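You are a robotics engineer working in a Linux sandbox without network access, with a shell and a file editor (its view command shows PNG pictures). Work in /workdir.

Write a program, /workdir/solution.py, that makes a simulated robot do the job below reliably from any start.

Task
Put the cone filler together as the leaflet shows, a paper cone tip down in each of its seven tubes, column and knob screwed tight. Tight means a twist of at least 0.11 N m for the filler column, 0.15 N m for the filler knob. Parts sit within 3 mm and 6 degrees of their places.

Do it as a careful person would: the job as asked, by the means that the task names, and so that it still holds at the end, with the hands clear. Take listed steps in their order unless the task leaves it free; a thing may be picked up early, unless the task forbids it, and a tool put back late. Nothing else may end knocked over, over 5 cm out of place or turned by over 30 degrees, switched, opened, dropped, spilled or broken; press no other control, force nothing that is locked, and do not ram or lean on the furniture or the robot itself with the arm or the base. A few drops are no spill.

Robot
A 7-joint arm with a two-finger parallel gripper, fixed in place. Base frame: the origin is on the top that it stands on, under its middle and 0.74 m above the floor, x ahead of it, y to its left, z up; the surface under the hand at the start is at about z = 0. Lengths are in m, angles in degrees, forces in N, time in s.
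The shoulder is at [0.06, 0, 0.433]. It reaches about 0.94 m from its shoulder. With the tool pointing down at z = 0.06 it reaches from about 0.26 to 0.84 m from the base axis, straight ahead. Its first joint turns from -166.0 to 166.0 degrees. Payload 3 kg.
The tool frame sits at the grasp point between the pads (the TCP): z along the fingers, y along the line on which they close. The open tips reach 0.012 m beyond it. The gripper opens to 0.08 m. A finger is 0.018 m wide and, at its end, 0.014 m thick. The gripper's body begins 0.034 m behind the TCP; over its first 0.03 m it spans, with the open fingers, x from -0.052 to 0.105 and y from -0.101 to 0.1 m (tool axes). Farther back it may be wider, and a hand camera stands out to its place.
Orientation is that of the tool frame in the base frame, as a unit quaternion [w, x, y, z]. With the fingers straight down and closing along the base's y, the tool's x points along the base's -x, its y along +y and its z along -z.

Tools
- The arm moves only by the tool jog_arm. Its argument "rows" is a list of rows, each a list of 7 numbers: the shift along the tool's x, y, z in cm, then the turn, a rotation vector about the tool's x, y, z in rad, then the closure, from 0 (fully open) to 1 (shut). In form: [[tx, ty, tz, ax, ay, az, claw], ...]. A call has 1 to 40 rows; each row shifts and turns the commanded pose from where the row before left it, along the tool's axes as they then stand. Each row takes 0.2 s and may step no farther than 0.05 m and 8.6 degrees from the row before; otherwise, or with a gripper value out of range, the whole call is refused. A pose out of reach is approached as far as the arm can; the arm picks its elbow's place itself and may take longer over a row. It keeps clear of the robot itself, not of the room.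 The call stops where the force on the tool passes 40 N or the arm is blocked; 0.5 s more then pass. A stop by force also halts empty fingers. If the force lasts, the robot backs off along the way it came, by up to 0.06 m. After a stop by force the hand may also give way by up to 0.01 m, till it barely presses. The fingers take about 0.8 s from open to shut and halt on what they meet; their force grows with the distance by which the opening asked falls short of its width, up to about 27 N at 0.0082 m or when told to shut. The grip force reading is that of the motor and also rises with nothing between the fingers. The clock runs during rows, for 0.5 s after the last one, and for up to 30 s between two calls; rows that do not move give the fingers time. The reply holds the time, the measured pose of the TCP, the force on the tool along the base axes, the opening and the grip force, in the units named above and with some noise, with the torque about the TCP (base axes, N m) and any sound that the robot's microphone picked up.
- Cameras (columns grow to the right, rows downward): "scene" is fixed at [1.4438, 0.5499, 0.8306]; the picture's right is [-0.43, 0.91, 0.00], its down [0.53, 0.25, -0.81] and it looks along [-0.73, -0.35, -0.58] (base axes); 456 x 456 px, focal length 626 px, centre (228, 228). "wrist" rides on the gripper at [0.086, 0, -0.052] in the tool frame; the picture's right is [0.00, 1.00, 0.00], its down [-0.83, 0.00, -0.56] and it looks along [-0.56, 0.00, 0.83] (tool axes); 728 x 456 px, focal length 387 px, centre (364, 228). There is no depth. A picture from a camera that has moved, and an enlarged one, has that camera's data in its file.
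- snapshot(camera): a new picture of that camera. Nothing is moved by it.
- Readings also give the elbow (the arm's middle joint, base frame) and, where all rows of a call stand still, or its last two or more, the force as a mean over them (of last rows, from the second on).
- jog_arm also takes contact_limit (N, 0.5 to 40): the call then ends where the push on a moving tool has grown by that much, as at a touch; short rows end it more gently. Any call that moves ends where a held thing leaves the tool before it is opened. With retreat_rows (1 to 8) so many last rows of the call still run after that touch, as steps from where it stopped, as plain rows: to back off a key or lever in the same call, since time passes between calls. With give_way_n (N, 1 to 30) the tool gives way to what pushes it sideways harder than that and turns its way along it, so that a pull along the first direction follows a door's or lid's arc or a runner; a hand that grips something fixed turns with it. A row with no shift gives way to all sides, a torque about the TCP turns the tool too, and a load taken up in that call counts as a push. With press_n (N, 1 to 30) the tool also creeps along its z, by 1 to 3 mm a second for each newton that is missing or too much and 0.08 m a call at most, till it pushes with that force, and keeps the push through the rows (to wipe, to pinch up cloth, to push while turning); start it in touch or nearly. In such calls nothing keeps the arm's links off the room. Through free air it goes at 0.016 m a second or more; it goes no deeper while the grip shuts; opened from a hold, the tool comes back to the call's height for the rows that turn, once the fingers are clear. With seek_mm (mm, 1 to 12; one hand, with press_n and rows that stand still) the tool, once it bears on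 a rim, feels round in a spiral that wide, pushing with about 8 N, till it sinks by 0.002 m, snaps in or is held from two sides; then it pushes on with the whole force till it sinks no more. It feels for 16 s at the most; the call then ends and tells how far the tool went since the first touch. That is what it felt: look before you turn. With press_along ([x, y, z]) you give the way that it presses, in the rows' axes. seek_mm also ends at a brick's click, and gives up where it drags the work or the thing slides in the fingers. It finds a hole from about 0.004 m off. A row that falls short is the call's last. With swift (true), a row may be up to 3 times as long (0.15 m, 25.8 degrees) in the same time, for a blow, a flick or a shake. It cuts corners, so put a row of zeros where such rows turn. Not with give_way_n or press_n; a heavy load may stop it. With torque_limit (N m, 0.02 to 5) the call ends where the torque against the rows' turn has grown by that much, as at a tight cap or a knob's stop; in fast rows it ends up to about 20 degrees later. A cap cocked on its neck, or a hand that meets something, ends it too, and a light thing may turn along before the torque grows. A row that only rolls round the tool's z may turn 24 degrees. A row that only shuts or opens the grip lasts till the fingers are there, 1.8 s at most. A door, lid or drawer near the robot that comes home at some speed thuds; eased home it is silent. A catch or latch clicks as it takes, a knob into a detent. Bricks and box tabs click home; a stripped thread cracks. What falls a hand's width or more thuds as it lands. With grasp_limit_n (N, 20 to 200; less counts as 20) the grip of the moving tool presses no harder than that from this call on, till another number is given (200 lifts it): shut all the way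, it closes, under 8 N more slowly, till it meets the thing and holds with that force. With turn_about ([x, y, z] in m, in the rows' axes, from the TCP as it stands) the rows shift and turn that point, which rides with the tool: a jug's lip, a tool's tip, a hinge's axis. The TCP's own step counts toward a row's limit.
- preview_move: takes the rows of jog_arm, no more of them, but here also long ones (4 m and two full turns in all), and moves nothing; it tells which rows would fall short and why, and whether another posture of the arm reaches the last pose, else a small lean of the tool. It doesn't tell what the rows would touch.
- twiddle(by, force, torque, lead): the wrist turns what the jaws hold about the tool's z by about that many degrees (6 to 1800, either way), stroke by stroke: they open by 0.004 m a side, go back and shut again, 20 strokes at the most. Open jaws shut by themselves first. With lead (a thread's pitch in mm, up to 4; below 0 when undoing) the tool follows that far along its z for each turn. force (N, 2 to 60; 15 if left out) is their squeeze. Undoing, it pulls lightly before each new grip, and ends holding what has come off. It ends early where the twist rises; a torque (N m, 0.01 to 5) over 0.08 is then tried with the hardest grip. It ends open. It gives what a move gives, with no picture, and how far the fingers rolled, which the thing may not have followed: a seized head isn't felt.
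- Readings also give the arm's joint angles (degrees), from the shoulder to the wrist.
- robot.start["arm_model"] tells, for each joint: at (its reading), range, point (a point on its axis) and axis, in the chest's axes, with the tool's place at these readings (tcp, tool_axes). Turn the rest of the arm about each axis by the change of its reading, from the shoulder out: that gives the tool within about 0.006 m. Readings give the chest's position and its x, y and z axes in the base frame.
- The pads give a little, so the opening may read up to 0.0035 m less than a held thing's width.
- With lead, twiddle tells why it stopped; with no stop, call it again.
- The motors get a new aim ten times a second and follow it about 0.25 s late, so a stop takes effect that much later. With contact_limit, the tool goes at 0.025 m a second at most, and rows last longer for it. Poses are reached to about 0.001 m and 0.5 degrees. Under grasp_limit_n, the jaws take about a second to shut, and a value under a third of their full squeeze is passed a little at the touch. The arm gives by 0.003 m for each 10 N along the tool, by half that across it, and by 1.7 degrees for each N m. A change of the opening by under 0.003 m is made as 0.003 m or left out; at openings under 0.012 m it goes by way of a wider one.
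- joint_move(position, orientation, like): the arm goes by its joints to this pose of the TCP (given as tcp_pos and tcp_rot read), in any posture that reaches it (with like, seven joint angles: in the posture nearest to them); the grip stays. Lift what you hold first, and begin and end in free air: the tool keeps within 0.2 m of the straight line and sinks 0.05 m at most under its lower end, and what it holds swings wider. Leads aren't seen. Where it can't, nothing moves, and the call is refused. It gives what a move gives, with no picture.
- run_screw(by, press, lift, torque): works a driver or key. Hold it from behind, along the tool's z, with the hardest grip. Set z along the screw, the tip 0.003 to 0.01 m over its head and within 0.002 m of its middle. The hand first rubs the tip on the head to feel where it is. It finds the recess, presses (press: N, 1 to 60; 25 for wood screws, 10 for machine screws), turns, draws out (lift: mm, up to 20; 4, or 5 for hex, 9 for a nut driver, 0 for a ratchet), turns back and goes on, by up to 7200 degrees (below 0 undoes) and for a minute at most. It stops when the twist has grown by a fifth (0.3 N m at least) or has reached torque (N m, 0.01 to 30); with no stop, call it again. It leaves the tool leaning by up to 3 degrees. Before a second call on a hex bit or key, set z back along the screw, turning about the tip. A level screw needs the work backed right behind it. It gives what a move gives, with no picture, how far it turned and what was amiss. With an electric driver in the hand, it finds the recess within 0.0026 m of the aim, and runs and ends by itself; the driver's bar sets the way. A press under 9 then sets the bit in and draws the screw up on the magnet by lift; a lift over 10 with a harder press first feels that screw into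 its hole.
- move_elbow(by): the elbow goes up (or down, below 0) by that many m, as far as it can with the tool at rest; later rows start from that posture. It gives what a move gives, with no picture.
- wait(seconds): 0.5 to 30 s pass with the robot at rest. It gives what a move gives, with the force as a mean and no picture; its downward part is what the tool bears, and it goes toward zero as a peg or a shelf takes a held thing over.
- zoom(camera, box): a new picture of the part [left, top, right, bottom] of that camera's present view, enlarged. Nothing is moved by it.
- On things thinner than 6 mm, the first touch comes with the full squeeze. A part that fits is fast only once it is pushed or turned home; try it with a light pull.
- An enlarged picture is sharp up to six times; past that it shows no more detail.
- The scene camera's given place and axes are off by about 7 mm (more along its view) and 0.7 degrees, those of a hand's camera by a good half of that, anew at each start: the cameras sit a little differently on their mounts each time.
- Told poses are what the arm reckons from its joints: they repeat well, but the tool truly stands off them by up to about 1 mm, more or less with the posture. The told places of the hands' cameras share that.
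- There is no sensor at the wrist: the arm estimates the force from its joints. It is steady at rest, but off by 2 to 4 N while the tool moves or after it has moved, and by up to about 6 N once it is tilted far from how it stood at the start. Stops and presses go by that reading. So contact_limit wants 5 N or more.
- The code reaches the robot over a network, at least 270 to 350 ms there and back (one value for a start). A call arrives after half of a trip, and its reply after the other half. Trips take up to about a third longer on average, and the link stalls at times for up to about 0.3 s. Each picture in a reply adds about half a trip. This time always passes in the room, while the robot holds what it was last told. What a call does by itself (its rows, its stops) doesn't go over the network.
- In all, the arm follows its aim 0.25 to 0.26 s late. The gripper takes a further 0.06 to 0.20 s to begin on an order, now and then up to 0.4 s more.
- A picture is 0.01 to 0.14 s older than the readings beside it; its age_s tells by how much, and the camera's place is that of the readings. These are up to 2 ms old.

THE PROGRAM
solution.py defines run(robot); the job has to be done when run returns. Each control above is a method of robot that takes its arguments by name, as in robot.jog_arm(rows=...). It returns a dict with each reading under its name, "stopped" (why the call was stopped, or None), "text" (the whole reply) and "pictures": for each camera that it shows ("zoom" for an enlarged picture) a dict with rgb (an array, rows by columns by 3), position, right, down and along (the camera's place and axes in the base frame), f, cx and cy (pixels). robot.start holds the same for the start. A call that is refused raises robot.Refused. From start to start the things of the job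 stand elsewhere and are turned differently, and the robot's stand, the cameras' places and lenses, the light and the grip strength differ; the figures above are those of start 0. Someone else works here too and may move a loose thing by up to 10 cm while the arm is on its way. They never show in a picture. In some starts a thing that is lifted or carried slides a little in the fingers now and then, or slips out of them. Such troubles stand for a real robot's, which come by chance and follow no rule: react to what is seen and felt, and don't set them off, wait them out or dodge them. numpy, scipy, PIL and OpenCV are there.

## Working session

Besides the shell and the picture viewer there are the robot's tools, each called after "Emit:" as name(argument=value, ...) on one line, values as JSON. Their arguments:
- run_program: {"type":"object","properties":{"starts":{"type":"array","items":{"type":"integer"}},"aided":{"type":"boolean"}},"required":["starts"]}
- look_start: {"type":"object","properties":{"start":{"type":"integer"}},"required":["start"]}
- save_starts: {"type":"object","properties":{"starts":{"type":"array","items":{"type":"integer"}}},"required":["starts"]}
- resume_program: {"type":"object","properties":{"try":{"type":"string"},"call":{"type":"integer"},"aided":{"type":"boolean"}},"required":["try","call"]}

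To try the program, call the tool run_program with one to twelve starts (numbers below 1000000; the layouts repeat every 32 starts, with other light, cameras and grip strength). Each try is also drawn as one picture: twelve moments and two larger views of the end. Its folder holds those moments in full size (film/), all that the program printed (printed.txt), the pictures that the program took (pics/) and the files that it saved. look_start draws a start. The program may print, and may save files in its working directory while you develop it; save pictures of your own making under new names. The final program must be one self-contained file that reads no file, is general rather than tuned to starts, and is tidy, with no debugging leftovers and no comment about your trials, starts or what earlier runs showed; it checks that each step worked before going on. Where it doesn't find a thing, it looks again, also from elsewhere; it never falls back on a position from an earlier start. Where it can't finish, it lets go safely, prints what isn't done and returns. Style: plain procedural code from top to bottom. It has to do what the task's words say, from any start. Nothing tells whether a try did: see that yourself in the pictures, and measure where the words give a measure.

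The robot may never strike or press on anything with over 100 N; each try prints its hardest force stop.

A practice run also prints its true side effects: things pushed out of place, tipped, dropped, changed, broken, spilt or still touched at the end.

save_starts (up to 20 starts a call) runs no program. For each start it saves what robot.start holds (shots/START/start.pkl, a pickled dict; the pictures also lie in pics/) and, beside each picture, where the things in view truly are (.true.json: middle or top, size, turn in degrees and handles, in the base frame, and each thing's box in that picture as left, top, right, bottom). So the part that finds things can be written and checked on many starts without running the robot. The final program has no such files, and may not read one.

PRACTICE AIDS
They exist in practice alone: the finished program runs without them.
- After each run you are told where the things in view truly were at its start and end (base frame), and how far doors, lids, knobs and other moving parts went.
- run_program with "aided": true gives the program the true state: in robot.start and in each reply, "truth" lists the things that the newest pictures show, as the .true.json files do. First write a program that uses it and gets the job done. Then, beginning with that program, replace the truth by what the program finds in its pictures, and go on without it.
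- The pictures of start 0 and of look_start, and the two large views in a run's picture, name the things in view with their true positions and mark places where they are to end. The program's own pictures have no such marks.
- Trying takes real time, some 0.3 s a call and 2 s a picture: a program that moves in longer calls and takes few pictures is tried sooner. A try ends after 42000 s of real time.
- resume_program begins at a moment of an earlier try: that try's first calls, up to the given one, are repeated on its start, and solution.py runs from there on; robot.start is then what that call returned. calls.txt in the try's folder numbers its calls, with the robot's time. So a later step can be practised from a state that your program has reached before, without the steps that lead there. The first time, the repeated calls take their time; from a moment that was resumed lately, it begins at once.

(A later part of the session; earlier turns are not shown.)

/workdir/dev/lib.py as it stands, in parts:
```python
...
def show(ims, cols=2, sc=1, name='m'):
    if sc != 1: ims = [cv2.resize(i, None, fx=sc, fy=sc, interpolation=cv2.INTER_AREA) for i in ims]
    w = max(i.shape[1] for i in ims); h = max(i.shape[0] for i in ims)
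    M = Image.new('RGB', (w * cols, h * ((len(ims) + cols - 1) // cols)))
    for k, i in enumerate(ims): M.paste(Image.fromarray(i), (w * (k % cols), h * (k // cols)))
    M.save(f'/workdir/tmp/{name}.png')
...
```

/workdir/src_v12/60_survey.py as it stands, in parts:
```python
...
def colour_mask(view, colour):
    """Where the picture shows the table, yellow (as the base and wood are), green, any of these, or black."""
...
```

```bash
cd /workdir; cat src/75_pick.py src/80_place.py
```

```text
# ---------------------------------------------------------------- picking up

# Height of the grip over the part's foot, the part's width there, and the opening on the way in.
GRIP = {'column': (0.0975, 0.014, 0.03), 'disc': (0.0185, 0.03, 0.045), 'tube': (0.1, 0.019, 0.028),
        'cone': (0.092, 0.0115, 0.022), 'dish': (0.0245, 0.03, 0.045), 'knob': (0.02, 0.031, 0.044)}
# Height of the part's foot when it is let go on the filler, and the opening that lets it go.
RELEASE = {'column': (0.028, 0.024), 'disc': (0.103, 0.04), 'tube': (0.016, 0.024),
           'cone': (0.045, 0.02), 'dish': (0.117, 0.04), 'knob': (0.15, 0.044)}
# How high the hand stops over a grip, and the foot of a part over the filler, before they sink straight down.
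HOVER, OVER_FILLER = 0.07, 0.175
MOST_LEAN = {'column': 35, 'disc': 42, 'tube': 49, 'cone': 49, 'dish': 35, 'knob': 35}
ENLARGE = {'disc': 1.0, 'dish': 1.0, 'column': 1.4, 'tube': 1.5, 'cone': 1.5, 'knob': 1.7}


def ranked_stances(points, place, opening, lean, depth=HOVER, headings=None, favourite=0):
    """Stances in which the tool sinks to a place by a depth, and their costs: the roomiest and easiest first."""
    radial, points = bearing(place - SHOULDER), around(points, place)
    headings = radial + np.arange(-180, 180, 12) if headings is None else headings
    stances = [np.array([*place, heading, lean]) for heading in headings]
    costs = [crowding(s, opening, points) + abs(wrap(s[3] - radial - favourite)) / (30 if favourite else 180) for s in stances]
    options = [(costs[k] + descents(raised(stances[k], depth), depth)[1].min(initial=50), stances[k])
               for k in np.argsort(costs)[:8] if costs[k] < np.inf]
    return sorted(options, key=lambda option: option[0])


def cheapest(options, limit=200):
    """The stances of a list of costs and stances, the best first, without those that would hit something."""
    log('cheapest', [(round(float(c), 1), s.round(2).tolist()) for c, s in sorted(options, key=lambda option: option[0])[:2]])
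    return [stance for cost, stance in sorted(options, key=lambda option: option[0]) if cost < limit]


def seat_stances(job, part, place, lean, headings=None):
    """Stances in which to let a part go at its seat. The column is in the way of those beside it only."""
    kind = part['kind']
    points = obstacles(job, [part] + ([] if kind in ('tube', 'cone') else parts_of(job, 'column', 'set')))
    height, opening = RELEASE[kind]
    return ranked_stances(points, place, opening, lean, OVER_FILLER - height, headings, 100 if kind in SCREWED else 0)


def grip_stances(job, part, seat):
    """Costs and stances that take a part, with a lean that also suits its seat on the filler."""
    kind, options = part['kind'], []
    height, _, opening = GRIP[kind]
    points = obstacles(job, [part])
    for lean in range(-14, MOST_LEAN[kind] + 1, 7):
        ends = seat_stances(job, part, flat(seat) + UP * (RELEASE[kind][0] + height), lean)
        lift = 0 if kind in SLIM else 0.007 * np.sin(np.radians(abs(lean)))
        slant = max(lean / 12, -lean / 3) * (1 if kind in ('tube', 'cone') else 3)
        options += [(cost + ends[0][0] + slant, stance)
                    for cost, stance in ranked_stances(points, part['place'] + UP * (height + lift), opening, lean)[:5] if ends]
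    log('grips', [(round(float(c), 1), s[3:].round().tolist()) for c, s in sorted(options, key=lambda option: option[0])[:3]])
    return options


def moved_with(stance, before, after):
    """A stance at a part, once that is elsewhere. It turns along with a lying part."""
    angle = wrap(bearing(after['frame'][:, 2]) - bearing(before['frame'][:, 2])) if is_lying(before) else 0
    return np.array([*(after['place'] + spin(angle) @ (stance[:3] - before['place'])), stance[3] + angle, stance[4]])


def sight(job, part, reach, earlier=()):
    """Looks for a part close to where it was, with the help of earlier views; returns the view.

    A lying knob shows the hand nothing but its round top, which says less than the views that found it.
    """
    kind = part['kind']
    if kind == 'knob' and is_lying(part):
        return None
    view = look(job) if is_lying(part) else look(job, part['place'] + UP * (GRIP[kind][0] * 0.8), ENLARGE[kind])
    score, place, frame = pin_down([view], part, reach)
    if earlier and not is_lying(part) and gap(place, part['place']) < 0.003:
        _, place, frame = refine([view, *earlier], OUTLINE[kind], place, frame, 2e-5)
    log('sight', kind, round(float(score), 2), mm(place - part['place']), mm(place))
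    if score < least_score(part) - (0.15 if earlier else 0) or gap(place, part['place']) > 0.04:
        raise Trouble(f'the {kind} is not where it was')
    part['place'], part['frame'] = place, frame
    return view


def shut_on(job, kind):
    """Closes the jaws on a part: on paper as lightly as they can, else with all their force."""
    width = set_jaws(job, 0, grasp_limit_n=20 if kind == 'cone' else 200)
    if not max(-0.006, -GRIP[kind][1] / 2) < width - GRIP[kind][1] < 0.003:
        set_jaws(job, GRIP[kind][2])
        raise Trouble(f'the jaws missed the {kind}')


def pick_up(job, part, stances):
    """Takes a part in the first of these stances that the arm gets to; returns that stance."""
    kind, before = part['kind'], dict(part)
    set_jaws(job, GRIP[kind][2])
    planned = next((stance for stance in stances[:6] if travel(job, raised(stance, HOVER), depth=HOVER)), None)
    if planned is None:
        raise Trouble(f'the {kind} is out of reach')
    view = sight(job, part, 0.015)
    stance = raised(moved_with(planned, before, part), BULK[kind][-1][1] + 0.024 - GRIP[kind][0])
    move(job, stance[:3], tool_axes(stance))
    sight(job, part, 0.003, [view])
    stance = moved_with(planned, before, part)
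    if not any(move(job, stance[:3], tool_axes(stance), step=0.004, contact_limit=8) for _ in range(2)):
        raise Trouble(f'the hand met something on its way down to the {kind}')
    shut_on(job, kind)
    job['fixed'] = np.vstack([job['fixed'], *(pillar(*cylinder) for cylinder in holder(part))])
    part.update(state='held', knocked=is_lying(part), offset=job['axes'].T @ (part['place'] - job['place']) * [1, 0, 1],
                turn=job['axes'].T @ part['frame'])
    job['held'] = part
    move(job, job['aim'][0] + UP * 0.035, step=0.01)
    return stance


def hand_view(view, kind):
    """A view given in the tool's frame, where a held part stands still. Slim parts show in front of the fingers."""
    place, axes = view['tool']
    fingers = [] if kind in SLIM else [(cloud - place) @ axes for cloud in view['blind']]
    return make_view(view, (view['eye'] - place) @ axes, axes.T @ view['axes'], fingers)


def lean_in_hand(frame):
    """The hand's lean at which a part with this frame in the hand is upright."""
    return np.degrees(np.arctan2(frame[0, 2], -frame[2, 2]))


def held_outline(held):
    return KNOB_ASLANT if held['kind'] == 'knob' and lean_in_hand(held['turn']) > 15 else HELD_OUTLINE[held['kind']]


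def likeliest_hold(views, held):
    """Tries how the held part may have slid or pivoted; returns the offset and turn that suit the views best.

    A part that slid looks much like one that pivoted, which it seldom does unless it met something.
    """
    coarse, whole = [shrink(view, np.zeros(3), 0.0005) for view in views], held_outline(held)
    outline = whole[~whole[:, 6:].any(1)]
    best = (match(coarse, outline, held['offset'], held['turn'])[0] + 0.1, held['offset'], held['turn'])
    hangs = held['kind'] in ('tube', 'cone') and not held['knocked']
    sideways = [0.0] if hangs else np.arange(-0.008, 0.0081, 0.001)
    aside, along = (a.ravel() for a in np.meshgrid(sideways, np.arange(-0.02, 0.04, 0.0005)))
    for pitch in [0.0] if hangs else np.arange(-24, 24.1, 0.75):
        frame = tip(pitch) @ held['turn']
        offsets = tip(pitch) @ held['offset'] + np.outer(aside, np.cross([0, 1, 0], frame[:, 2])) - np.outer(along, frame[:, 2])
        doubt = abs(aside) * 10 + abs(pitch) * 0.003
        if not held['knocked']:
            doubt += 0.12 * (abs(pitch) > 1) + 0.06 * (along < -0.002)
        scores = match(coarse, outline, offsets, frame) - doubt
        if scores.max() > best[0] and lean_in_hand(frame) < 52:
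            best = (scores.max(), offsets[scores.argmax()], frame)
    return search(coarse, whole, *best[1:])[1:]


def fit_hold(views, held, offset, frame):
    """Fits a near guess of the held part's offset and turn to the views."""
    def pose(v):
        return v[:3] + turn(v[3:6]) @ offset, turn(v[3:6]) @ frame @ spin(v[6])

    spread = [0.0003, 0.0003, 0.0005] + ([0.002] * 3 if held['kind'] == 'knob' else [0.005, 0.008, 0.005]) + [3]
    numbers, _ = fit_edges(lambda v: [(view, held_outline(held), *pose(v)) for view in views], np.zeros(7), spread)
    return pose(numbers)


def check_hold(job):
    """Looks how the part lies in the fingers, twice if it seems to have moved; returns the view past it."""
    held, view = job['held'], look(job)
    views = [hand_view(view, held['kind'])]
    offset, frame = likeliest_hold(views, held)
    if np.linalg.norm(offset - held['offset']) > 0.0025:
        rise(job, 0.04)
        view = look(job)
        views.append(hand_view(view, held['kind']))
        offset, frame = likeliest_hold(views, held)
    offset, frame = fit_hold(views, held, offset, frame)
    log('held', held['kind'], len(views), 'score %.2f' % match([shrink(v, np.zeros(3), 0.0005) for v in views], held_outline(held), offset, frame)[0], 'moved', mm(offset - held['offset']), 'turned', np.degrees(Rotation.from_matrix(frame @ held['turn'].T).as_rotvec()).round(1), 'offset', mm(offset), 'SLID' * int(np.linalg.norm(offset - held['offset']) > 0.0025))
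    held.update(offset=offset, turn=frame, knocked=False)
    return past_held(job, view)


# ---------------------------------------------------------------- putting in

# The twist that the screws are given, and the least that they then have to stand.
TWIST = {'column': (0.16, 0.125), 'knob': (0.22, 0.17)}
LEAD = 0.00125


def holding(job, foot, heading):
    """The tool's pose that has the held part upright with its foot at a place."""
    axes = tool_axes([0, 0, 0, heading, lean_in_hand(job['held']['turn'])])
    axes = turn(np.cross(axes @ job['held']['turn'][:, 2], UP)) @ axes
    return foot - axes @ job['held']['offset'], axes


def lined_up(job, frame):
    """The headings at which the held part's holes lie over those of a frame."""
    axes = holding(job, np.zeros(3), 0)[1]
    return bearing(frame[:, 0]) - bearing(axes @ job['held']['turn'][:, 0]) + np.arange(7) * PITCH


def carry(job, seat, frame, failed):
    """Brings the held part upright over a seat, by choice not at a heading that has failed; returns the hand's heading."""
    part, height = job['held'], RELEASE[job['held']['kind']][0]
    place = flat(seat) + UP * holding(job, UP * height, 0)[0][2]
    options = seat_stances(job, part, place, lean_in_hand(part['turn']), None if frame is None else lined_up(job, frame))
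    options.sort(key=lambda option: option[0] + 5 * sum(abs(wrap(option[1][3] - other)) < 20 for other in failed))
    log('ends', [(round(float(c), 1), s[3:].round().tolist()) for c, s in options[:3]])
    for _, stance in options[:4]:
        if travel(job, stance_of(*holding(job, flat(seat) + UP * OVER_FILLER, stance[3])), depth=OVER_FILLER - height):
            return stance[3]
    raise Trouble(f"the {part['kind']} could not be brought to the filler")


def steer(job, foot, heading, step=0.003):
    """Takes the held part's foot to a place, aiming off by as much as the arm lags sideways."""
    lag = flat(held_pose(job, job['aim'])[0] - held_pose(job)[0])
    return move(job, *holding(job, foot + lag, heading), step=step, contact_limit=6)


def lower(job, foot, heading, step=0.003):
    """Lowers the held part until its foot is at a place or it meets something twice; tells whether it got there."""
    if not steer(job, foot, heading, step):
        rise(job, 0.002)
        steer(job, foot, heading, step)
    log('lowered', mm(held_pose(job)[0] - foot))
    return held_pose(job)[0][2] < foot[2] + 0.002


def feel_in(job):
    """Feels round with the held part for the hole under it."""
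    take_readings(job, job['robot'].jog_arm(rows=[[0] * 6 + [job['claw']]] * 3, press_n=7, seek_mm=4,
                                            press_along=(job['axes'].T @ -UP).tolist()))


def sink(job, foot, heading, step=0.003):
    """Lowers the held part into a hole, and feels for it if it meets the rim; tells whether it went in."""
    arrived = lower(job, foot, heading, step)
    if arrived or job['held']['kind'] == 'cone':
        return arrived
    feel_in(job)
    reached = held_pose(job)[0]
    log('FELT', mm(reached - foot))
    return reached[2] < foot[2] + 0.002 or lower(job, flat(reached) + UP * foot[2], heading, step)


def find_mouth(job, view, kind, seat):
    """Where this view puts the way in to a seat, and the seat itself. If that is hidden, the filler's rims are checked."""
    base, lean = job['base'], lean_in_hand(job['held']['turn'])
    if kind in ('disc', 'dish') or lean < -35 or (kind == 'cone' and lean > 45):
        outline = np.vstack([OUTLINE['base'][:40], lifted(OUTLINE['disc'][:40], SEAT['disc'])][:1 + is_set(job, 'disc')])
        shown = inside(view, trace(view, outline, base['place'][None], LEVEL)[0]).mean()
        score = search([shrink(view, seat, 0.001)], outline, grid(base['place'], 0.002, 0.0005))[0]
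        score *= 0.6 / np.clip(shown, 0.01, 0.6)
        log('filler seen', round(shown, 2), round(score, 2))
        if shown > 0.1 and score < 0.3:
            raise Trouble('the filler is not where it was')
        return flat(seat), flat(seat)
    mark = {'column': 'base', 'tube': 'disc', 'cone': 'tube', 'knob': 'dish'}[kind]
    guess = flat(seat if kind == 'cone' else base['place']) + UP * SEAT[mark]
    score, place, frame = locate([view], OUTLINE[mark], guess, 0.005, 0.0007)
    log('mouth', mark, round(score, 2), mm(place - guess), round(wrap(bearing(frame[:, 0]) - bearing(base['frame'][:, 0]), PITCH), 1))
    if score < (0.25 if mark == 'disc' else 0.45):
        raise Trouble('the filler is not where it was')
    seat = flat(seat + place - guess)
    mouths = flat(place) + HOLES @ frame.T
    return mouths[gap(mouths, seat).argmin()] if kind == 'tube' else seat, seat


def set_on_thread(job, axis, heading):
    """Lowers the held column or knob onto its stud and starts its thread; tells whether it went on.

    The thread pulls the part true with a jerk as it takes, so the hand is centred first.
    """
    kind = job['held']['kind']
    lower(job, axis + UP * SEAT[kind], heading, 0.002)
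    if kind == 'knob' or held_pose(job)[0][2] > RELEASE[kind][0] + 0.0025:
        feel_in(job)
    foot = held_pose(job)[0]
    log('FOOT', mm(foot - axis))
    if not -0.005 < foot[2] - RELEASE[kind][0] < 0.0025 or (kind == 'column' and gap(foot, axis) > 0.002):
        return False
    for _ in range(3):
        steer(job, foot if kind == 'knob' else axis + UP * foot[2], heading)
    log('settled', mm(held_pose(job)[0] - axis))
    down = job['axes'].T @ -UP
    rows = [[*(down * 0.004), *(down * 0.07), job['claw']]] * 20
    take_readings(job, job['robot'].jog_arm(rows=np.array(rows).tolist(), turn_about=job['held']['offset'].tolist()))
    return True


def set_in(job, mouth, seat, heading):
    """Lowers the held part through a mouth to where it is let go; tells whether it got there."""
    kind = job['held']['kind']
    for height in (0.008, 0.003):
        steer(job, mouth + UP * (MOUTH[kind] + height), heading, 0.01)
    if kind in SCREWED:
        return set_on_thread(job, mouth, heading)
    if not sink(job, mouth + UP * (MOUTH[kind] - 0.01), heading):
        return False
    if kind == 'tube':
        lower(job, seat + UP * (BASE_TOP + 0.005), heading, 0.005)
    return sink(job, (seat if kind in SLIM else flat(held_pose(job)[0])) + UP * RELEASE[kind][0], heading, 0.004)


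def put_in(job, seat):
    """Brings the held part to its seat and sets it in; returns the hand's heading."""
    part, kind = job['held'], job['held']['kind']
    frame, failed = job['base']['frame'] if kind in ('disc', 'dish') else None, []
    for _ in range(4):
        offset, heading = part['offset'], carry(job, seat, frame, failed)
        for height in {'column': (0.08, 0.047), 'tube': (0.14, 0.08), 'cone': (0.135,)}.get(kind, (OVER_FILLER,)):
            if height < OVER_FILLER and not lower(job, flat(seat) + UP * height, heading, 0.01):
                part['knocked'] = True
                rise(job, 0.02)
            mouth, seat = find_mouth(job, check_hold(job), kind, seat)
            if np.linalg.norm(part['offset'] - offset) > 0.004:
                break
        else:
            if frame is not None:
                heading += min(wrap(lined_up(job, frame) - heading), key=abs)
            if set_in(job, mouth, seat, heading):
                return heading
            log('NOT IN')
            failed.append(heading)
            part['knocked'] = True
            rise(job, MOUTH[kind] + 0.015 - held_pose(job)[0][2])
    raise Trouble(f'the {kind} would not go in')


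def let_go(job, state, opening):
    part = job['held']
    part['place'], part['frame'] = held_pose(job)
    part['state'], job['held'] = state, None
    set_jaws(job, opening)
    return part


def stands_twist(job, twist):
    """Takes hold and turns on; tells whether the twist rose that high."""
    opening = job['reply']['gripper_width']
    set_jaws(job, 0)
    reply = job['robot'].jog_arm(rows=[[0, 0, 0, 0, 0, 0.035, 1]] * 25, torque_limit=twist)
    take_readings(job, reply)
    set_jaws(job, opening)
    return 'torque' in str(reply['stopped']) or 'twist' in str(reply['stopped'])


def unwind(job, place, heading):
    """Turns the open hand back, against the sense of screwing in, and brings it down to a place."""
    now = stance_of(*job['aim'])[3]
    for share in (0.5, 1.0):
        move(job, place + UP * 0.002, tool_axes([0, 0, 0, now + share * ((heading - now + 60) % 360 - 60), 0]))
    move(job, place, contact_limit=8)


def screw_down(job, part, heading):
    """Turns a part that stands on its thread until it is tight."""
    kind, foot = part['kind'], part['place'].copy()
    wanted, least = TWIST[kind]
    unwind(job, foot + UP * GRIP[kind][0], heading)
    for _ in range(7):
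        to_go = (foot[2] - SEAT[kind]) / LEAD * 360
        reply = job['robot'].twiddle(by=float(np.clip(to_go + 200, 450, 900)), force=60, torque=wanted, lead=LEAD * 1000)
        take_readings(job, reply)
        job['claw'] = 1 - reply['gripper_width'] / 0.08
        foot[2] = max(SEAT[kind], foot[2] - reply['fingers rolled'] / 360 * LEAD)
        unwind(job, foot + UP * GRIP[kind][0], heading)
        if (reply['stopped'] or foot[2] == SEAT[kind]) and stands_twist(job, least):
            job['tight'].add(kind)
            return
    raise Trouble(f'the {kind} did not come tight')


def check_seat(job, part, seat):
    """Draws the hand up and looks whether the part sits in its seat."""
    kind = part['kind']
    rise(job, 0.05 if kind in SLIM else 0.07)
    view = look(job, seat + UP * BULK[kind][-1][1] * 0.9, ENLARGE[kind])
    outline = OUTLINE[kind][:28] if kind == 'cone' else OUTLINE[kind]
    score, place, frame = locate([view], outline, seat, 0.005, 0.0003 if kind == 'cone' else 0.002)
    log('SEATED', kind, round(score, 2), mm(place - seat), round(wrap(bearing(frame[:, 0]) - bearing(job['base']['frame'][:, 0]), PITCH), 1))
    if score < IN_PLACE[kind] - 0.07 or gap(place, seat) > 0.005 or abs(place - seat)[2] > 0.004:
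        lose(job, part, 'does not seem to sit right')
    part['place'] = seat
    if kind == 'column':
        _, place, frame = locate([look(job)], OUTLINE['base'], job['base']['place'], 0.005)
        log('base', round(_, 2), mm(place - job['base']['place']), round(wrap(bearing(frame[:, 0]) - bearing(job['base']['frame'][:, 0]), PITCH), 1))
        job['base'].update(place=place, frame=frame)
```

```bash
cd /workdir; cat src/85_stray.py src/90_run.py; cat dev/lib.py; cat dev/mk.py; ls dev | head -100
```

```text
# ---------------------------------------------------------------- setting down and taking up again

# How far from its foot a lying part is taken to raise it, and the most that the hand can lean at the knob.
TOP_GRIP = {'column': 0.083, 'tube': 0.094, 'cone': 0.094, 'knob': 0.0185}
KNOB_LEANS = (-22, 42)


def set_down(job, spots=()):
    """Stands the held part on one of these spots; given none, a slim one on any free spot and any other where it was."""
    part, points = job['held'], obstacles(job)
    kind, height = part['kind'], holding(job, np.zeros(3), 0)[0][2]
    options = [option for spot in spots or (job['spots'] if kind in SLIM else [flat(part['place'])])
               for option in ranked_stances(points, spot + UP * height, GRIP[kind][2], lean_in_hand(part['turn']))[:2]]
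    for stance in cheapest(options)[:6]:
        if travel(job, stance_of(*holding(job, flat(stance[:3]) + UP * 0.06, stance[3]))):
            check_hold(job)
            for height, step in ((0.008, 0.01), (0.0005, 0.002)):
                steer(job, flat(stance[:3]) + UP * height, stance[3], step)
            let_go(job, 'stray', GRIP[kind][2])
            stand_up(part)
            rise(job, 0.05)
            return
    raise Trouble(f'no place was found to set the {kind} down')


def stand_up(part):
    """Notes that a part which was let go has settled upright on the table."""
    part.update(place=flat(middle_of(part)), frame=spin(bearing(part['frame'][:, 0])))


def lay_down(job, options):
    """Lets the held part go in the best of these stances."""
    kind = job['held']['kind']
    for stance in cheapest(options)[:6]:
        if travel(job, raised(stance, 0.04)):
            move(job, stance[:3] + UP * 0.0005, step=0.004, contact_limit=8)
            let_go(job, 'stray', GRIP[kind][2] + 0.01)
            rise(job, 0.04)
            return
    raise Trouble(f'no place was found to lay the {kind}')


def grips_across(points, part, alongs, postures):
    """Costs and stances that take a lying part this far from its foot, with the fingers just above its underside."""
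    options, points = [], around(points, part['place'])
    for along, (flip, lean) in itertools.product(alongs, postures):
        x, y, z = part['place'] + part['frame'][:, 2] * along
        underside = max(0.0, z - np.interp(along, *PROFILE[part['kind']]))
        height = underside + 0.0015 + 0.012 * np.cos(np.radians(lean)) + 0.009 * abs(np.sin(np.radians(lean)))
        stance = np.array([x, y, height, bearing(part['frame'][:, 2]) + flip, lean])
        options.append((crowding(stance, GRIP[part['kind']][2], points) + min(least_strain(raised(stance, 0.07)), 50), stance))
    return options


def grips_to_raise(points, part):
    """Grips near the top of a lying part, leaning so far that the hand can then bring it upright."""
    leans = (35, 40) if part['kind'] == 'column' else (30, 35, 40)
    postures = [(0, lean) for lean in leans] if part['kind'] in SLIM else [(0, KNOB_LEANS[1]), (180, KNOB_LEANS[0])]
    return grips_across(points, part, [TOP_GRIP[part['kind']]], postures)


def lay_elsewhere(job, part):
    """Takes a lying part wherever there is room for it, and lays it where and how it is easier to raise."""
    kind, points, options = part['kind'], obstacles(job, [part]), []
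    alongs = [0.068, 0.085] if kind in SLIM else [TOP_GRIP[kind]]
    stance = pick_up(job, part, cheapest(grips_across(points, part, alongs, itertools.product((0, 180), (0, 15, 30, -15)))))
    for free, heading in itertools.product(job['spots'], range(0, 360, 30)):
        place, frame = lying_pose(kind, free, heading, slope_of(part))
        laid = {**part, 'place': place, 'frame': frame}
        near = around(points, free)
        end = moved_with(stance, part, laid)
        room = min(gap(near, middle).min(initial=1.0) - radius for middle, radius, _ in footprint(laid))
        cost = min(cost for cost, _ in grips_to_raise(near, laid)) + crowding(end, 0.04, near) + 50 * np.exp(-room / 0.01)
        options.append((cost, end))
    lay_down(job, options)
    if kind == 'column':
        part['place'], part['frame'] = lying_pose(kind, middle_of(part), bearing(part['frame'][:, 2]), *REST_SLOPES[kind])


def raise_part(job, part):
    """Takes up a lying part. A cone stays in the hand; a tube or the column is stood up, the knob tipped onto its foot."""
    propped = part['kind'] == 'column' and slope_of(part) < -10
    if propped or not cheapest(grips_to_raise(obstacles(job, [part]), part), 30):
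        lay_elsewhere(job, part)
    points = obstacles(job, [part])
    stance = pick_up(job, part, cheapest(grips_to_raise(points, part)))
    if part['kind'] == 'knob':
        lean = sum(KNOB_LEANS) - stance[4]
        lay_down(job, [option for spot in job['spots'] for option in ranked_stances(points, spot + UP * 0.023, 0.054, lean)[:2]])
        stand_up(part)
    elif part['kind'] != 'cone':
        set_down(job)


def draw_out(job, dish):
    """Drags the dish away from the robot's foot, with the shut fingers inside its rim."""
    points, options = obstacles(job, [dish]), []
    for heading in bearing(dish['place']) + np.arange(-60, 61, 15):
        way = spin(heading)[:, 0]
        hook = np.array([*(dish['place'] + way * 0.042)[:2], 0.028, heading, MOST_LEAN['dish']])
        room = gap(points, dish['place'] + way * 0.05).min() - BULK['dish'][0][0]
        options.append((crowding(hook, 0, points) + 50 * np.exp(-room / 0.01), hook))
    set_jaws(job, 0)
    for hook in cheapest(options)[:3]:
        if travel(job, raised(hook, 0.03)) and move(job, hook[:3], step=0.004, contact_limit=8):
            way = spin(hook[3])[:, 0]
            move(job, hook[:3] + way * 0.06, step=0.005, contact_limit=12)
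            dish['place'] = flat(job['place']) - way * 0.053
            rise(job, 0.03)
            return


def make_room(job):
    """Moves the knob aside if it will be hard to get at once the filler stands at its full height."""
    seat = seat_of(job, 'knob', None)
    finished = {**job, 'parts': [], 'fixed': np.vstack([job['fixed'], pillar(seat, BULK['dish'][0][0], seat[2])])}
    spots = [spot for spot in job['spots'] if gap(spot, seat) > 0.15]
    for knob in parts_of(job, 'knob', 'loose') + parts_of(job, 'knob', 'stray'):
        if spots and not is_lying(knob) and not cheapest(grip_stances(finished, knob, seat), 12):
            stances = cheapest(grip_stances(job, knob, seat), 8)
            if stances:
                pick_up(job, knob, stances)
                set_down(job, spots)


def fetch(job, kind, seat):
    """Gets a part into the hand: strays first, unless the job is stuck."""
    strays, loose = parts_of(job, kind, 'stray'), parts_of(job, kind, 'loose')
    free = (strays or loose) if job['stalled'] < 2 else (loose or strays)
    if not free:
        raise Trouble(f'no {kind} was found')
    part = min(free, key=lambda part: abs(gap(part['place'], SHOULDER) - 0.5))
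    if is_lying(part):
        raise_part(job, part)
    if kind == 'dish' and gap(part['place'], 0) < 0.25 and not cheapest(grip_stances(job, part, seat), 20):
        draw_out(job, part)
    if not job['held']:
        pick_up(job, part, cheapest(grip_stances(job, part, seat)))


# ---------------------------------------------------------------- the job

# Setbacks in a row, with no step gained, after which the job is given up.
PATIENCE = 6


def fit_part(job, kind, hole):
    seat = seat_of(job, kind, hole)
    if job['held'] and job['held']['kind'] != kind:
        set_down(job)
    if not job['held']:
        fetch(job, kind, seat)
    job['tight'].discard(kind)
    heading = put_in(job, seat)
    part = let_go(job, 'set', RELEASE[kind][1])
    part['hole'] = hole
    if kind in SCREWED:
        screw_down(job, part, heading)
    check_seat(job, part, seat)


def retighten(job, part):
    """Goes back to a column or knob that is on its thread but not tight."""
    kind, seat = part['kind'], seat_of(job, part['kind'], None)
    set_jaws(job, RELEASE[kind][1])
    for _, stance in seat_stances(job, part, part['place'] + UP * GRIP[kind][0], 0)[:4]:
        if travel(job, raised(stance, 0.06)):
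            screw_down(job, part, stance[3])
            check_seat(job, part, seat)
            return
    raise Trouble(f'the {kind} is out of reach')


def assemble(job):
    """Does, in order, those steps that are still open. Tubes and cones are looked over before the dish hides them."""
    if not job['held'] and job['stalled'] < 2:
        make_room(job)
    for k, (kind, hole) in enumerate(STEPS):
        if kind == 'dish' and not job['covered']:
            review_filler(job, job['base']['place'])
            job['covered'] = all(is_set(job, *step) for step in STEPS[:k])
            if not job['covered']:
                raise Trouble('a tube or a cone is missing from the filler')
        if not is_set(job, kind, hole):
            fit_part(job, kind, hole)
        elif kind in SCREWED and kind not in job['tight']:
            retighten(job, part_in(job, kind))


def recover(job):
    """Readies the hand to look round. A part stays in it, unless it is large or was in it at the last setback too."""
    held = job['held']
    if not held:
        set_jaws(job, max(0.024, job['reply']['gripper_width']))
    elif held['kind'] in ('disc', 'dish') or held is job['kept']:
        set_down(job)
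    job['kept'] = job['held']


def withdraw(job):
    """Lets go of what is still in the hand, as low as it can, and takes the hand clear."""
    if job['held']:
        with contextlib.suppress(Trouble):
            set_down(job)
    if job['held']:
        job['held'] = None
        move(job, flat(job['aim'][0]) + UP * 0.02, step=0.01, contact_limit=6)
    set_jaws(job, max(0.03, job['reply']['gripper_width']))
    for stance in way_up(stance_of(*job['aim']), 0.3)[1:]:
        move(job, stance[:3])


def open_steps(job):
    return [kind if hole is None else f'{kind} {hole + 1}' for kind, hole in STEPS
            if not is_set(job, kind, hole) or (kind in SCREWED and kind not in job['tight'])]


def run(robot):
    job = {'robot': robot, 'claw': 0.0, 'mount': np.zeros(6), 'fixed': robot_stand(), 'spots': [], 'barred': [],
           'base': None, 'parts': [], 'racks': {'cone': [], 'tube': []}, 'held': None, 'kept': None, 'tight': set(),
           'covered': False, 'setbacks': 0, 'stalled': 0}
    take_readings(job, robot.start)
    fewest = len(STEPS)
    while open_steps(job) and job['stalled'] < PATIENCE:
        try:
            recover(job)
            survey(job)
            assemble(job)
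        except (Trouble, robot.Refused, ValueError) as trouble:
            print(f'Setback: {trouble}')
            job['setbacks'] += 1
        job['stalled'] = 1 if len(open_steps(job)) < fewest else job['stalled'] + 1
        fewest = min(fewest, len(open_steps(job)))
    withdraw(job)
    print('Not done: ' + ', '.join(open_steps(job)) if open_steps(job) else 'The cone filler is put together.')
import glob, pickle, json, time, sys
from PIL import Image
def log(*a): pass
def mm(v): return np.round(np.asarray(v) * 1000, 1).tolist()
for f in sorted(glob.glob('/workdir/src/[0-9]*.py')): exec(compile(open(f).read(), f, 'exec'))
def overlay(view, items, sc=1):
    im = cv2.resize(view['rgb'], None, fx=sc, fy=sc, interpolation=cv2.INTER_CUBIC)
    for o, p, F in items:
        for u in trace(view, o, np.array(p)[None], F)[0][0]:
            if abs(u).max() < 5000: cv2.circle(im, (int((u[0] + .5) * sc), int((u[1] + .5) * sc)), 1, (0, 255, 255), -1)
    return im
def show(ims, cols=2, sc=1, name='m'):
    if sc != 1: ims = [cv2.resize(i, None, fx=sc, fy=sc, interpolation=cv2.INTER_AREA) for i in ims]
    w = max(i.shape[1] for i in ims); h = max(i.shape[0] for i in ims)
    M = Image.new('RGB', (w * cols, h * ((len(ims) + cols - 1) // cols)))
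    for k, i in enumerate(ims): M.paste(Image.fromarray(i), (w * (k % cols), h * (k // cols)))
    M.save(f'/workdir/tmp/{name}.png')
def truth(i, name):
    return [t for t in json.load(open(f'/workdir/shots/{i % 32}/pics/000_scene.true.json'))['things'] if t['name'] == name]
def load(f, mount=None):
    d = pickle.load(open(f, 'rb'))
    eye, axes = (d['eye'], d['axes']) if mount is None else camera_pose(*d['tool'], mount)
    return {**d, **make_view({'rgb': d['rgb'], 'f': d['f'], 'cx': d['cx'] if 'cx' in d else d['centre'][0] + .5, 'cy': d['cy'] if 'cy' in d else d['centre'][1] + .5}, eye, axes, d.get('blind', ()))}
import sys, glob, pickle, zlib, base64
s = ''.join(open(f).read() for f in sorted(glob.glob('/workdir/src/[0-9]*.py'))) + open('/workdir/dev/dbg.py').read() + (open('/workdir/dev/y1.py').read() if sys.argv[1] != 'y1' else '')
if len(sys.argv) > 2:
    f = glob.glob(f'/workdir/runs/{sys.argv[2]}*/mark_{sys.argv[3]}.pkl')[0]; b = open(f, 'rb').read()
    print(f, 'call', pickle.loads(b)[1]); s += '_STATE = %r\n' % base64.b64encode(zlib.compress(b))
open('/workdir/solution.py', 'w').write(s + open(f'/workdir/dev/{sys.argv[1]}.py').read())
c1.py
c2.py
c3.py
c4.py
c5.py
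cg.py
dbg.py
e.py
e1.py
e10.py
e11.py
e12.py
e2.py
e3.py
e4.py
e5.py
e6.py
e7.py
e8.py
e9.py
ed.py
final.py
g1.py
g2.py
g3.py
g4.py
g5.py
g6.py
g7.py
g8.py
g9.py
geo.py
h1.py
h2.py
h3.py
h4.py
h5.py
h6.py
h7.py
j1.py
j2.py
j3.py
j4.py
k1.py
k2.py
k3.py
k4.py
kin.py
l1.py
l2.py
l3.py
l4.py
l5.py
l6.py
l7.py
lg.sh
lib.py
m1.py
mk.py
mk2.py
mont.py
n1.py
n2.py
n3.py
n4.py
n5.py
n6.py
n7.py
n8.py
n9.py
p1.py
q1.py
q2.py
q3.py
q4.py
q5.py
s1.py
s2.py
s3.py
sh.sh
st.py
t.py
t1.py
t2.py
t3.py
t4.py
t5.py
t6.py
t7.py
t8.py
tr.py
v.py
v2.py
x1.py
x10.py
x11.py
x12.py
x13.py
x14.py
x15.py
```

```bash
cd /workdir; cat dev/dbg.py dev/y1.py dev/x21.py dev/final.py; ls runs/073_start31/pics | head -40; cat runs/073_start31/printed.txt; cat runs/073_start26/printed.txt; sed -n 80,120p runs/073_start26/calls.txt | cut -c1-260
```

```text
import pickle as _pk, time as _time, base64 as _b64, zlib as _zl
_N = [0]; _CALLS = [0]; _T0 = _time.process_time()
np.set_printoptions(precision=4, suppress=True, linewidth=200)
def log(*a):
    with open('log.txt', 'a') as f: print(*a, file=f)
def keep(view, name, **more):
    d = {k: view[k] for k in ('rgb', 'eye', 'axes', 'f', 'cx', 'cy', 'tool', 'blind') if k in view}
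    d.update(more)
    _pk.dump(d, open('%03d_%s.pkl' % (_N[0], name), 'wb')); _N[0] += 1
def mm(v): return np.round(np.asarray(v) * 1000, 1).tolist()
class _Counted:
    def __init__(s, r): s.last = ''; s.truth = None; s._r = r; s.start = r.start; s.Refused = r.Refused
    def __getattr__(s, n):
        f = getattr(s._r, n)
        def g(**k):
            try: r = f(**k)
            except s._r.Refused as e:
                log('  REFUSED', n, str(e)[:150]); raise
            _CALLS[0] += 1; s.last = n
            if r.get('pictures'): s.truth = r.get('truth')
            if n in ('twiddle',) or k.get('seek_mm') or 'ound' in r['text'] or 'heard' in r['text']: log('  TEXT', n, ' | '.join(l for l in r['text'].split('\n') if l.split(':')[0] not in ('clock','tcp_pos','tcp_rot','contact_force','moment','gripper_width','finger_force','joint angles','elbow','chest position','chest axes')))
            return r
        return g
def mark(job, name):
    d = {k: v for k, v in job.items() if k != 'robot'}
    d['reply'] = {k: v for k, v in d['reply'].items() if k != 'pictures'}
    _pk.dump((d, _CALLS[0], {k: job['robot'].start['pictures']['wrist'][k] for k in ('f', 'cx', 'cy')}), open('mark_%s.pkl' % name, 'wb')); log('MARK', name, _CALLS[0], 'cpu %.0f' % (_time.process_time() - _T0))
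def restore(robot):
    job, _CALLS[0], lens = _pk.loads(_zl.decompress(_b64.b64decode(_STATE)))
    job['robot'] = _Counted(robot); job['robot'].start = {'pictures': {'wrist': lens}}
    for k, v in dict(barred=[], stalled=0, spots=[], racks={'tube': [], 'cone': []}, kept=None, covered=False, setbacks=0, tight={p['kind'] for p in job['parts'] if p['state'] == 'set'}).items(): job.setdefault(k, v)
    for p in job['parts']:
        if p['state'] == 'set' and 'hole' not in p:
            p['hole'] = None if p['kind'] not in ('tube', 'cone') else int(np.argmin([gap(p['place'], seat_of(job, 'tube', k)) for k in range(7)]))
    return job
_take = take_readings
def take_readings(job, reply, aim=None):
    r = reply
    try: ok = _take(job, reply, aim)
    except Trouble:
        log('  #%d LOST t%.0f' % (_CALLS[0], r['clock']), mm(job['place']), r['gripper_width'], r['stopped']); raise
    log('  #%d %s t%.0f' % (_CALLS[0], getattr(job['robot'], 'last', '')[:4], r['clock']), np.round(stance_of(job['place'], job['axes']) * [1000, 1000, 1000, 1, 1], 1).tolist(), 'q', np.round(r['joint angles']).astype(int).tolist(), 'F', r['contact_force'], 'M', r['moment'], 'w', r['gripper_width'], r['finger_force'], '' if ok else 'NOT', r['stopped'] or '')
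    return ok
_look = look
def look(job, *a, **k):
    v = _look(job, *a, **k); log('  look', _N[0]); tr = job['robot'].truth; keep(v, 'look', parts=job.get('parts'), mount=job['mount'], truth=tr)
    if tr and job['held']:
        th = tr['things'] if isinstance(tr, dict) else tr
        foot, frame = held_pose(job); mid = foot + frame[:, 2] * BULK[job['held']['kind']][-1][1] / 2
        t = min(th, key=lambda t: np.linalg.norm(np.array(t.get('centre', [9, 9, 9])) - mid))
        d = (np.array(t['centre']) - mid)
        log('  true', t['name'], mm(job['axes'].T @ d), 'tilt', t.get('tilt'), 'OFF' * int(np.linalg.norm(d) > 0.0028))
    return v
_fit, _survey, _recover, _run0 = fit_part, survey, recover, run
def fit_part(job, kind, hole):
    log('STEP', kind, hole)
    try: _fit(job, kind, hole)
    except Trouble as t:
        log('TROUBLE', t); mark(job, 'trouble%d' % _CALLS[0]); raise
    mark(job, '%s%s' % (kind, '' if hole is None else hole))
def survey(job):
    try: _survey(job)
    except Trouble as t:
        log('TROUBLE', t); raise
    mark(job, 'stock%d' % _CALLS[0] if job['setbacks'] else 'survey')
def go_on(job, first=0):
    for job['setbacks'] in range(first, 8):
        try:
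            if job['setbacks']: recover(job); survey(job)
            assemble(job); print('done'); break
        except Trouble as trouble: print('Setback:', trouble)
def guarded(f):
    def g(robot):
        import traceback
        try: f(robot)
        except Exception: log(traceback.format_exc()); print('EXC', traceback.format_exc()[-400:])
    return g
run = guarded(lambda robot: _run0(_Counted(robot)))
@guarded
def run(robot):
    job = restore(robot)
    take_readings(job, job['robot'].wait(seconds=0.5))
    go_on(job)
import glob, ast, re, collections
s = ''.join(open(f).read() for f in sorted(glob.glob('/workdir/src/[0-9]*.py')))
s = ''.join(l for l in s.splitlines(True) if not l.lstrip().startswith('log('))
assert not re.search(r'\b(log|mm)\(', s)
tree = ast.parse(s)
loads = collections.Counter(n.id for n in ast.walk(tree) if isinstance(n, ast.Name) and isinstance(n.ctx, ast.Load))
for n in tree.body:
    names = [n.name] if isinstance(n, (ast.FunctionDef, ast.ClassDef)) else [a.asname or a.name for a in n.names] if isinstance(n, (ast.Import, ast.ImportFrom)) else [m.id for m in ast.walk(n) if isinstance(m, ast.Name) and isinstance(m.ctx, ast.Store)]
    for name in names:
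        if not loads[name] and name != 'run': print('unused', name)
    if isinstance(n, ast.FunctionDef):
        used = {m.id for m in ast.walk(n) if isinstance(m, ast.Name) and isinstance(m.ctx, ast.Load)}
        for name in {m.id for m in ast.walk(n) if isinstance(m, ast.Name) and isinstance(m.ctx, ast.Store)} | {a.arg for f in ast.walk(n) if isinstance(f, ast.FunctionDef) for a in f.args.args}:
            if name not in used and name != '_': print('unused in', n.name, name)
import builtins
defined = {m.id for m in ast.walk(tree) if isinstance(m, ast.Name) and isinstance(m.ctx, ast.Store)} | {m.arg for m in ast.walk(tree) if isinstance(m, ast.arg)} | {m.name for m in ast.walk(tree) if isinstance(m, (ast.FunctionDef, ast.ClassDef, ast.ExceptHandler))} | {a.asname or a.name for m in ast.walk(tree) if isinstance(m, (ast.Import, ast.ImportFrom)) for a in m.names} | set(dir(builtins))
print('undefined', set(loads) - defined)
print('lines', s.count('\n'), 'long', [(k + 1, len(l)) for k, l in enumerate(s.splitlines()) if len(l) > 130])
open('/workdir/solution.py', 'w').write(s)
000_scene.json
000_scene.png
000_wrist.json
000_wrist.png
002_scene.json
002_scene.png
004_wrist.json
004_wrist.png
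007_wrist.json
007_wrist.png
012_wrist.json
012_wrist.png
014_wrist.json
014_wrist.png
018_zoom.json
018_zoom.png
020_zoom.json
020_zoom.png
023_zoom.json
023_zoom.png
026_zoom.json
026_zoom.png
028_zoom.json
028_zoom.png
031_zoom.json
031_zoom.png
033_zoom.json
033_zoom.png
036_zoom.json
036_zoom.png
039_zoom.json
039_zoom.png
041_zoom.json
041_zoom.png
044_zoom.json
044_zoom.png
047_zoom.json
047_zoom.png
050_zoom.json
050_zoom.png
Setback: no column was found
Setback: no column was found
Setback: no disc was found
Setback: no disc was found
Setback: no disc was found
Setback: no disc was found
Setback: no disc was found
Setback: no disc was found
Not done: disc, tube 1, tube 2, tube 3, tube 4, tube 5, tube 6, tube 7, cone 1, cone 2, cone 3, cone 4, cone 5, cone 6, cone 7, dish, knob
Setback: the disc does not seem to sit right
Setback: no disc was found
Setback: no disc was found
Setback: no disc was found
Setback: no disc was found
Setback: no disc was found
Not done: disc, tube 1, tube 2, tube 3, tube 4, tube 5, tube 6, tube 7, cone 1, cone 2, cone 3, cone 4, cone 5, cone 6, cone 7, dish, knob
80 246.0 s jog_arm
81 247.2 s jog_arm
82 248.9 s jog_arm
83 250.5 s jog_arm
84 250.8 s zoom
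85 251.4 s snapshot
86 254.8 s jog_arm
87 256.6 s joint_move
88 259.2 s joint_move
89 260.8 s joint_move
90 262.0 s joint_move
91 262.3 s zoom
92 263.8 s jog_arm
93 264.1 s zoom
94 266.6 s jog_arm
95 268.0 s jog_arm
96 269.6 s jog_arm
97 271.5 s joint_move
98 272.8 s joint_move
99 274.7 s joint_move
100 276.7 s joint_move
101 277.0 s snapshot
102 279.3 s jog_arm
103 279.6 s snapshot
104 282.6 s joint_move
105 282.9 s snapshot
106 285.2 s jog_arm
107 285.5 s snapshot
108 288.6 s joint_move
109 288.9 s snapshot
110 291.5 s jog_arm
111 292.5 s jog_arm
112 294.3 s jog_arm
113 297.1 s jog_arm
114 298.3 s jog_arm
115 300.1 s jog_arm
116 300.4 s zoom
117 301.7 s jog_arm
118 302.0 s snapshot
119 304.3 s joint_move
120 304.6 s snapshot
```

```bash
cd /workdir; ls runs/073_start26/pics | grep png | sed -n 28,70p | tr '\n' ' '; cat runs/073_start26/pics/141_*.json | head -40; ls runs/073_start26
```

```text
133_wrist.png 135_wrist.png 137_wrist.png 140_wrist.png 142_wrist.png 149_zoom.png 152_scene.png 154_wrist.png 156_wrist.png 158_wrist.png 160_wrist.png 162_zoom.png 165_zoom.png 167_zoom.png 169_zoom.png 172_zoom.png 175_zoom.png 177_zoom.png 179_zoom.png 182_zoom.png 184_scene.png 187_wrist.png 189_wrist.png 192_wrist.png 194_wrist.png 197_zoom.png 199_zoom.png 201_zoom.png 203_zoom.png 206_zoom.png 209_zoom.png 211_zoom.png 213_zoom.png 215_zoom.png 217_scene.png 220_wrist.png 222_wrist.png 224_wrist.png 226_wrist.png 228_zoom.png 231_zoom.png 233_zoom.png 235_zoom.png calls.txt
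film
film.png
pics
printed.txt
solution.pycat: 'runs/073_start26/pics/141_*.json': No such file or directory
```

```bash
cd /workdir; export OMP_NUM_THREADS=1 OPENBLAS_NUM_THREADS=1; cat > dev/r1.py <<'E'
exec(open('/workdir/dev/lib.py').read())
ims=[]
for n in ('004','007','012','014'):
    rgb=np.array(Image.open(f'/workdir/runs/073_start31/pics/{n}_wrist.png').convert('RGB'))
    v={'rgb':rgb}
    m=np.dstack([colour_mask(v,'table'),colour_mask(v,'yellow'),colour_mask(v,'black')])*255
    ims+=[rgb,m.astype(np.uint8)]
show(ims,2,1)
E
python3 dev/r1.py
```

```text
(no output)
```

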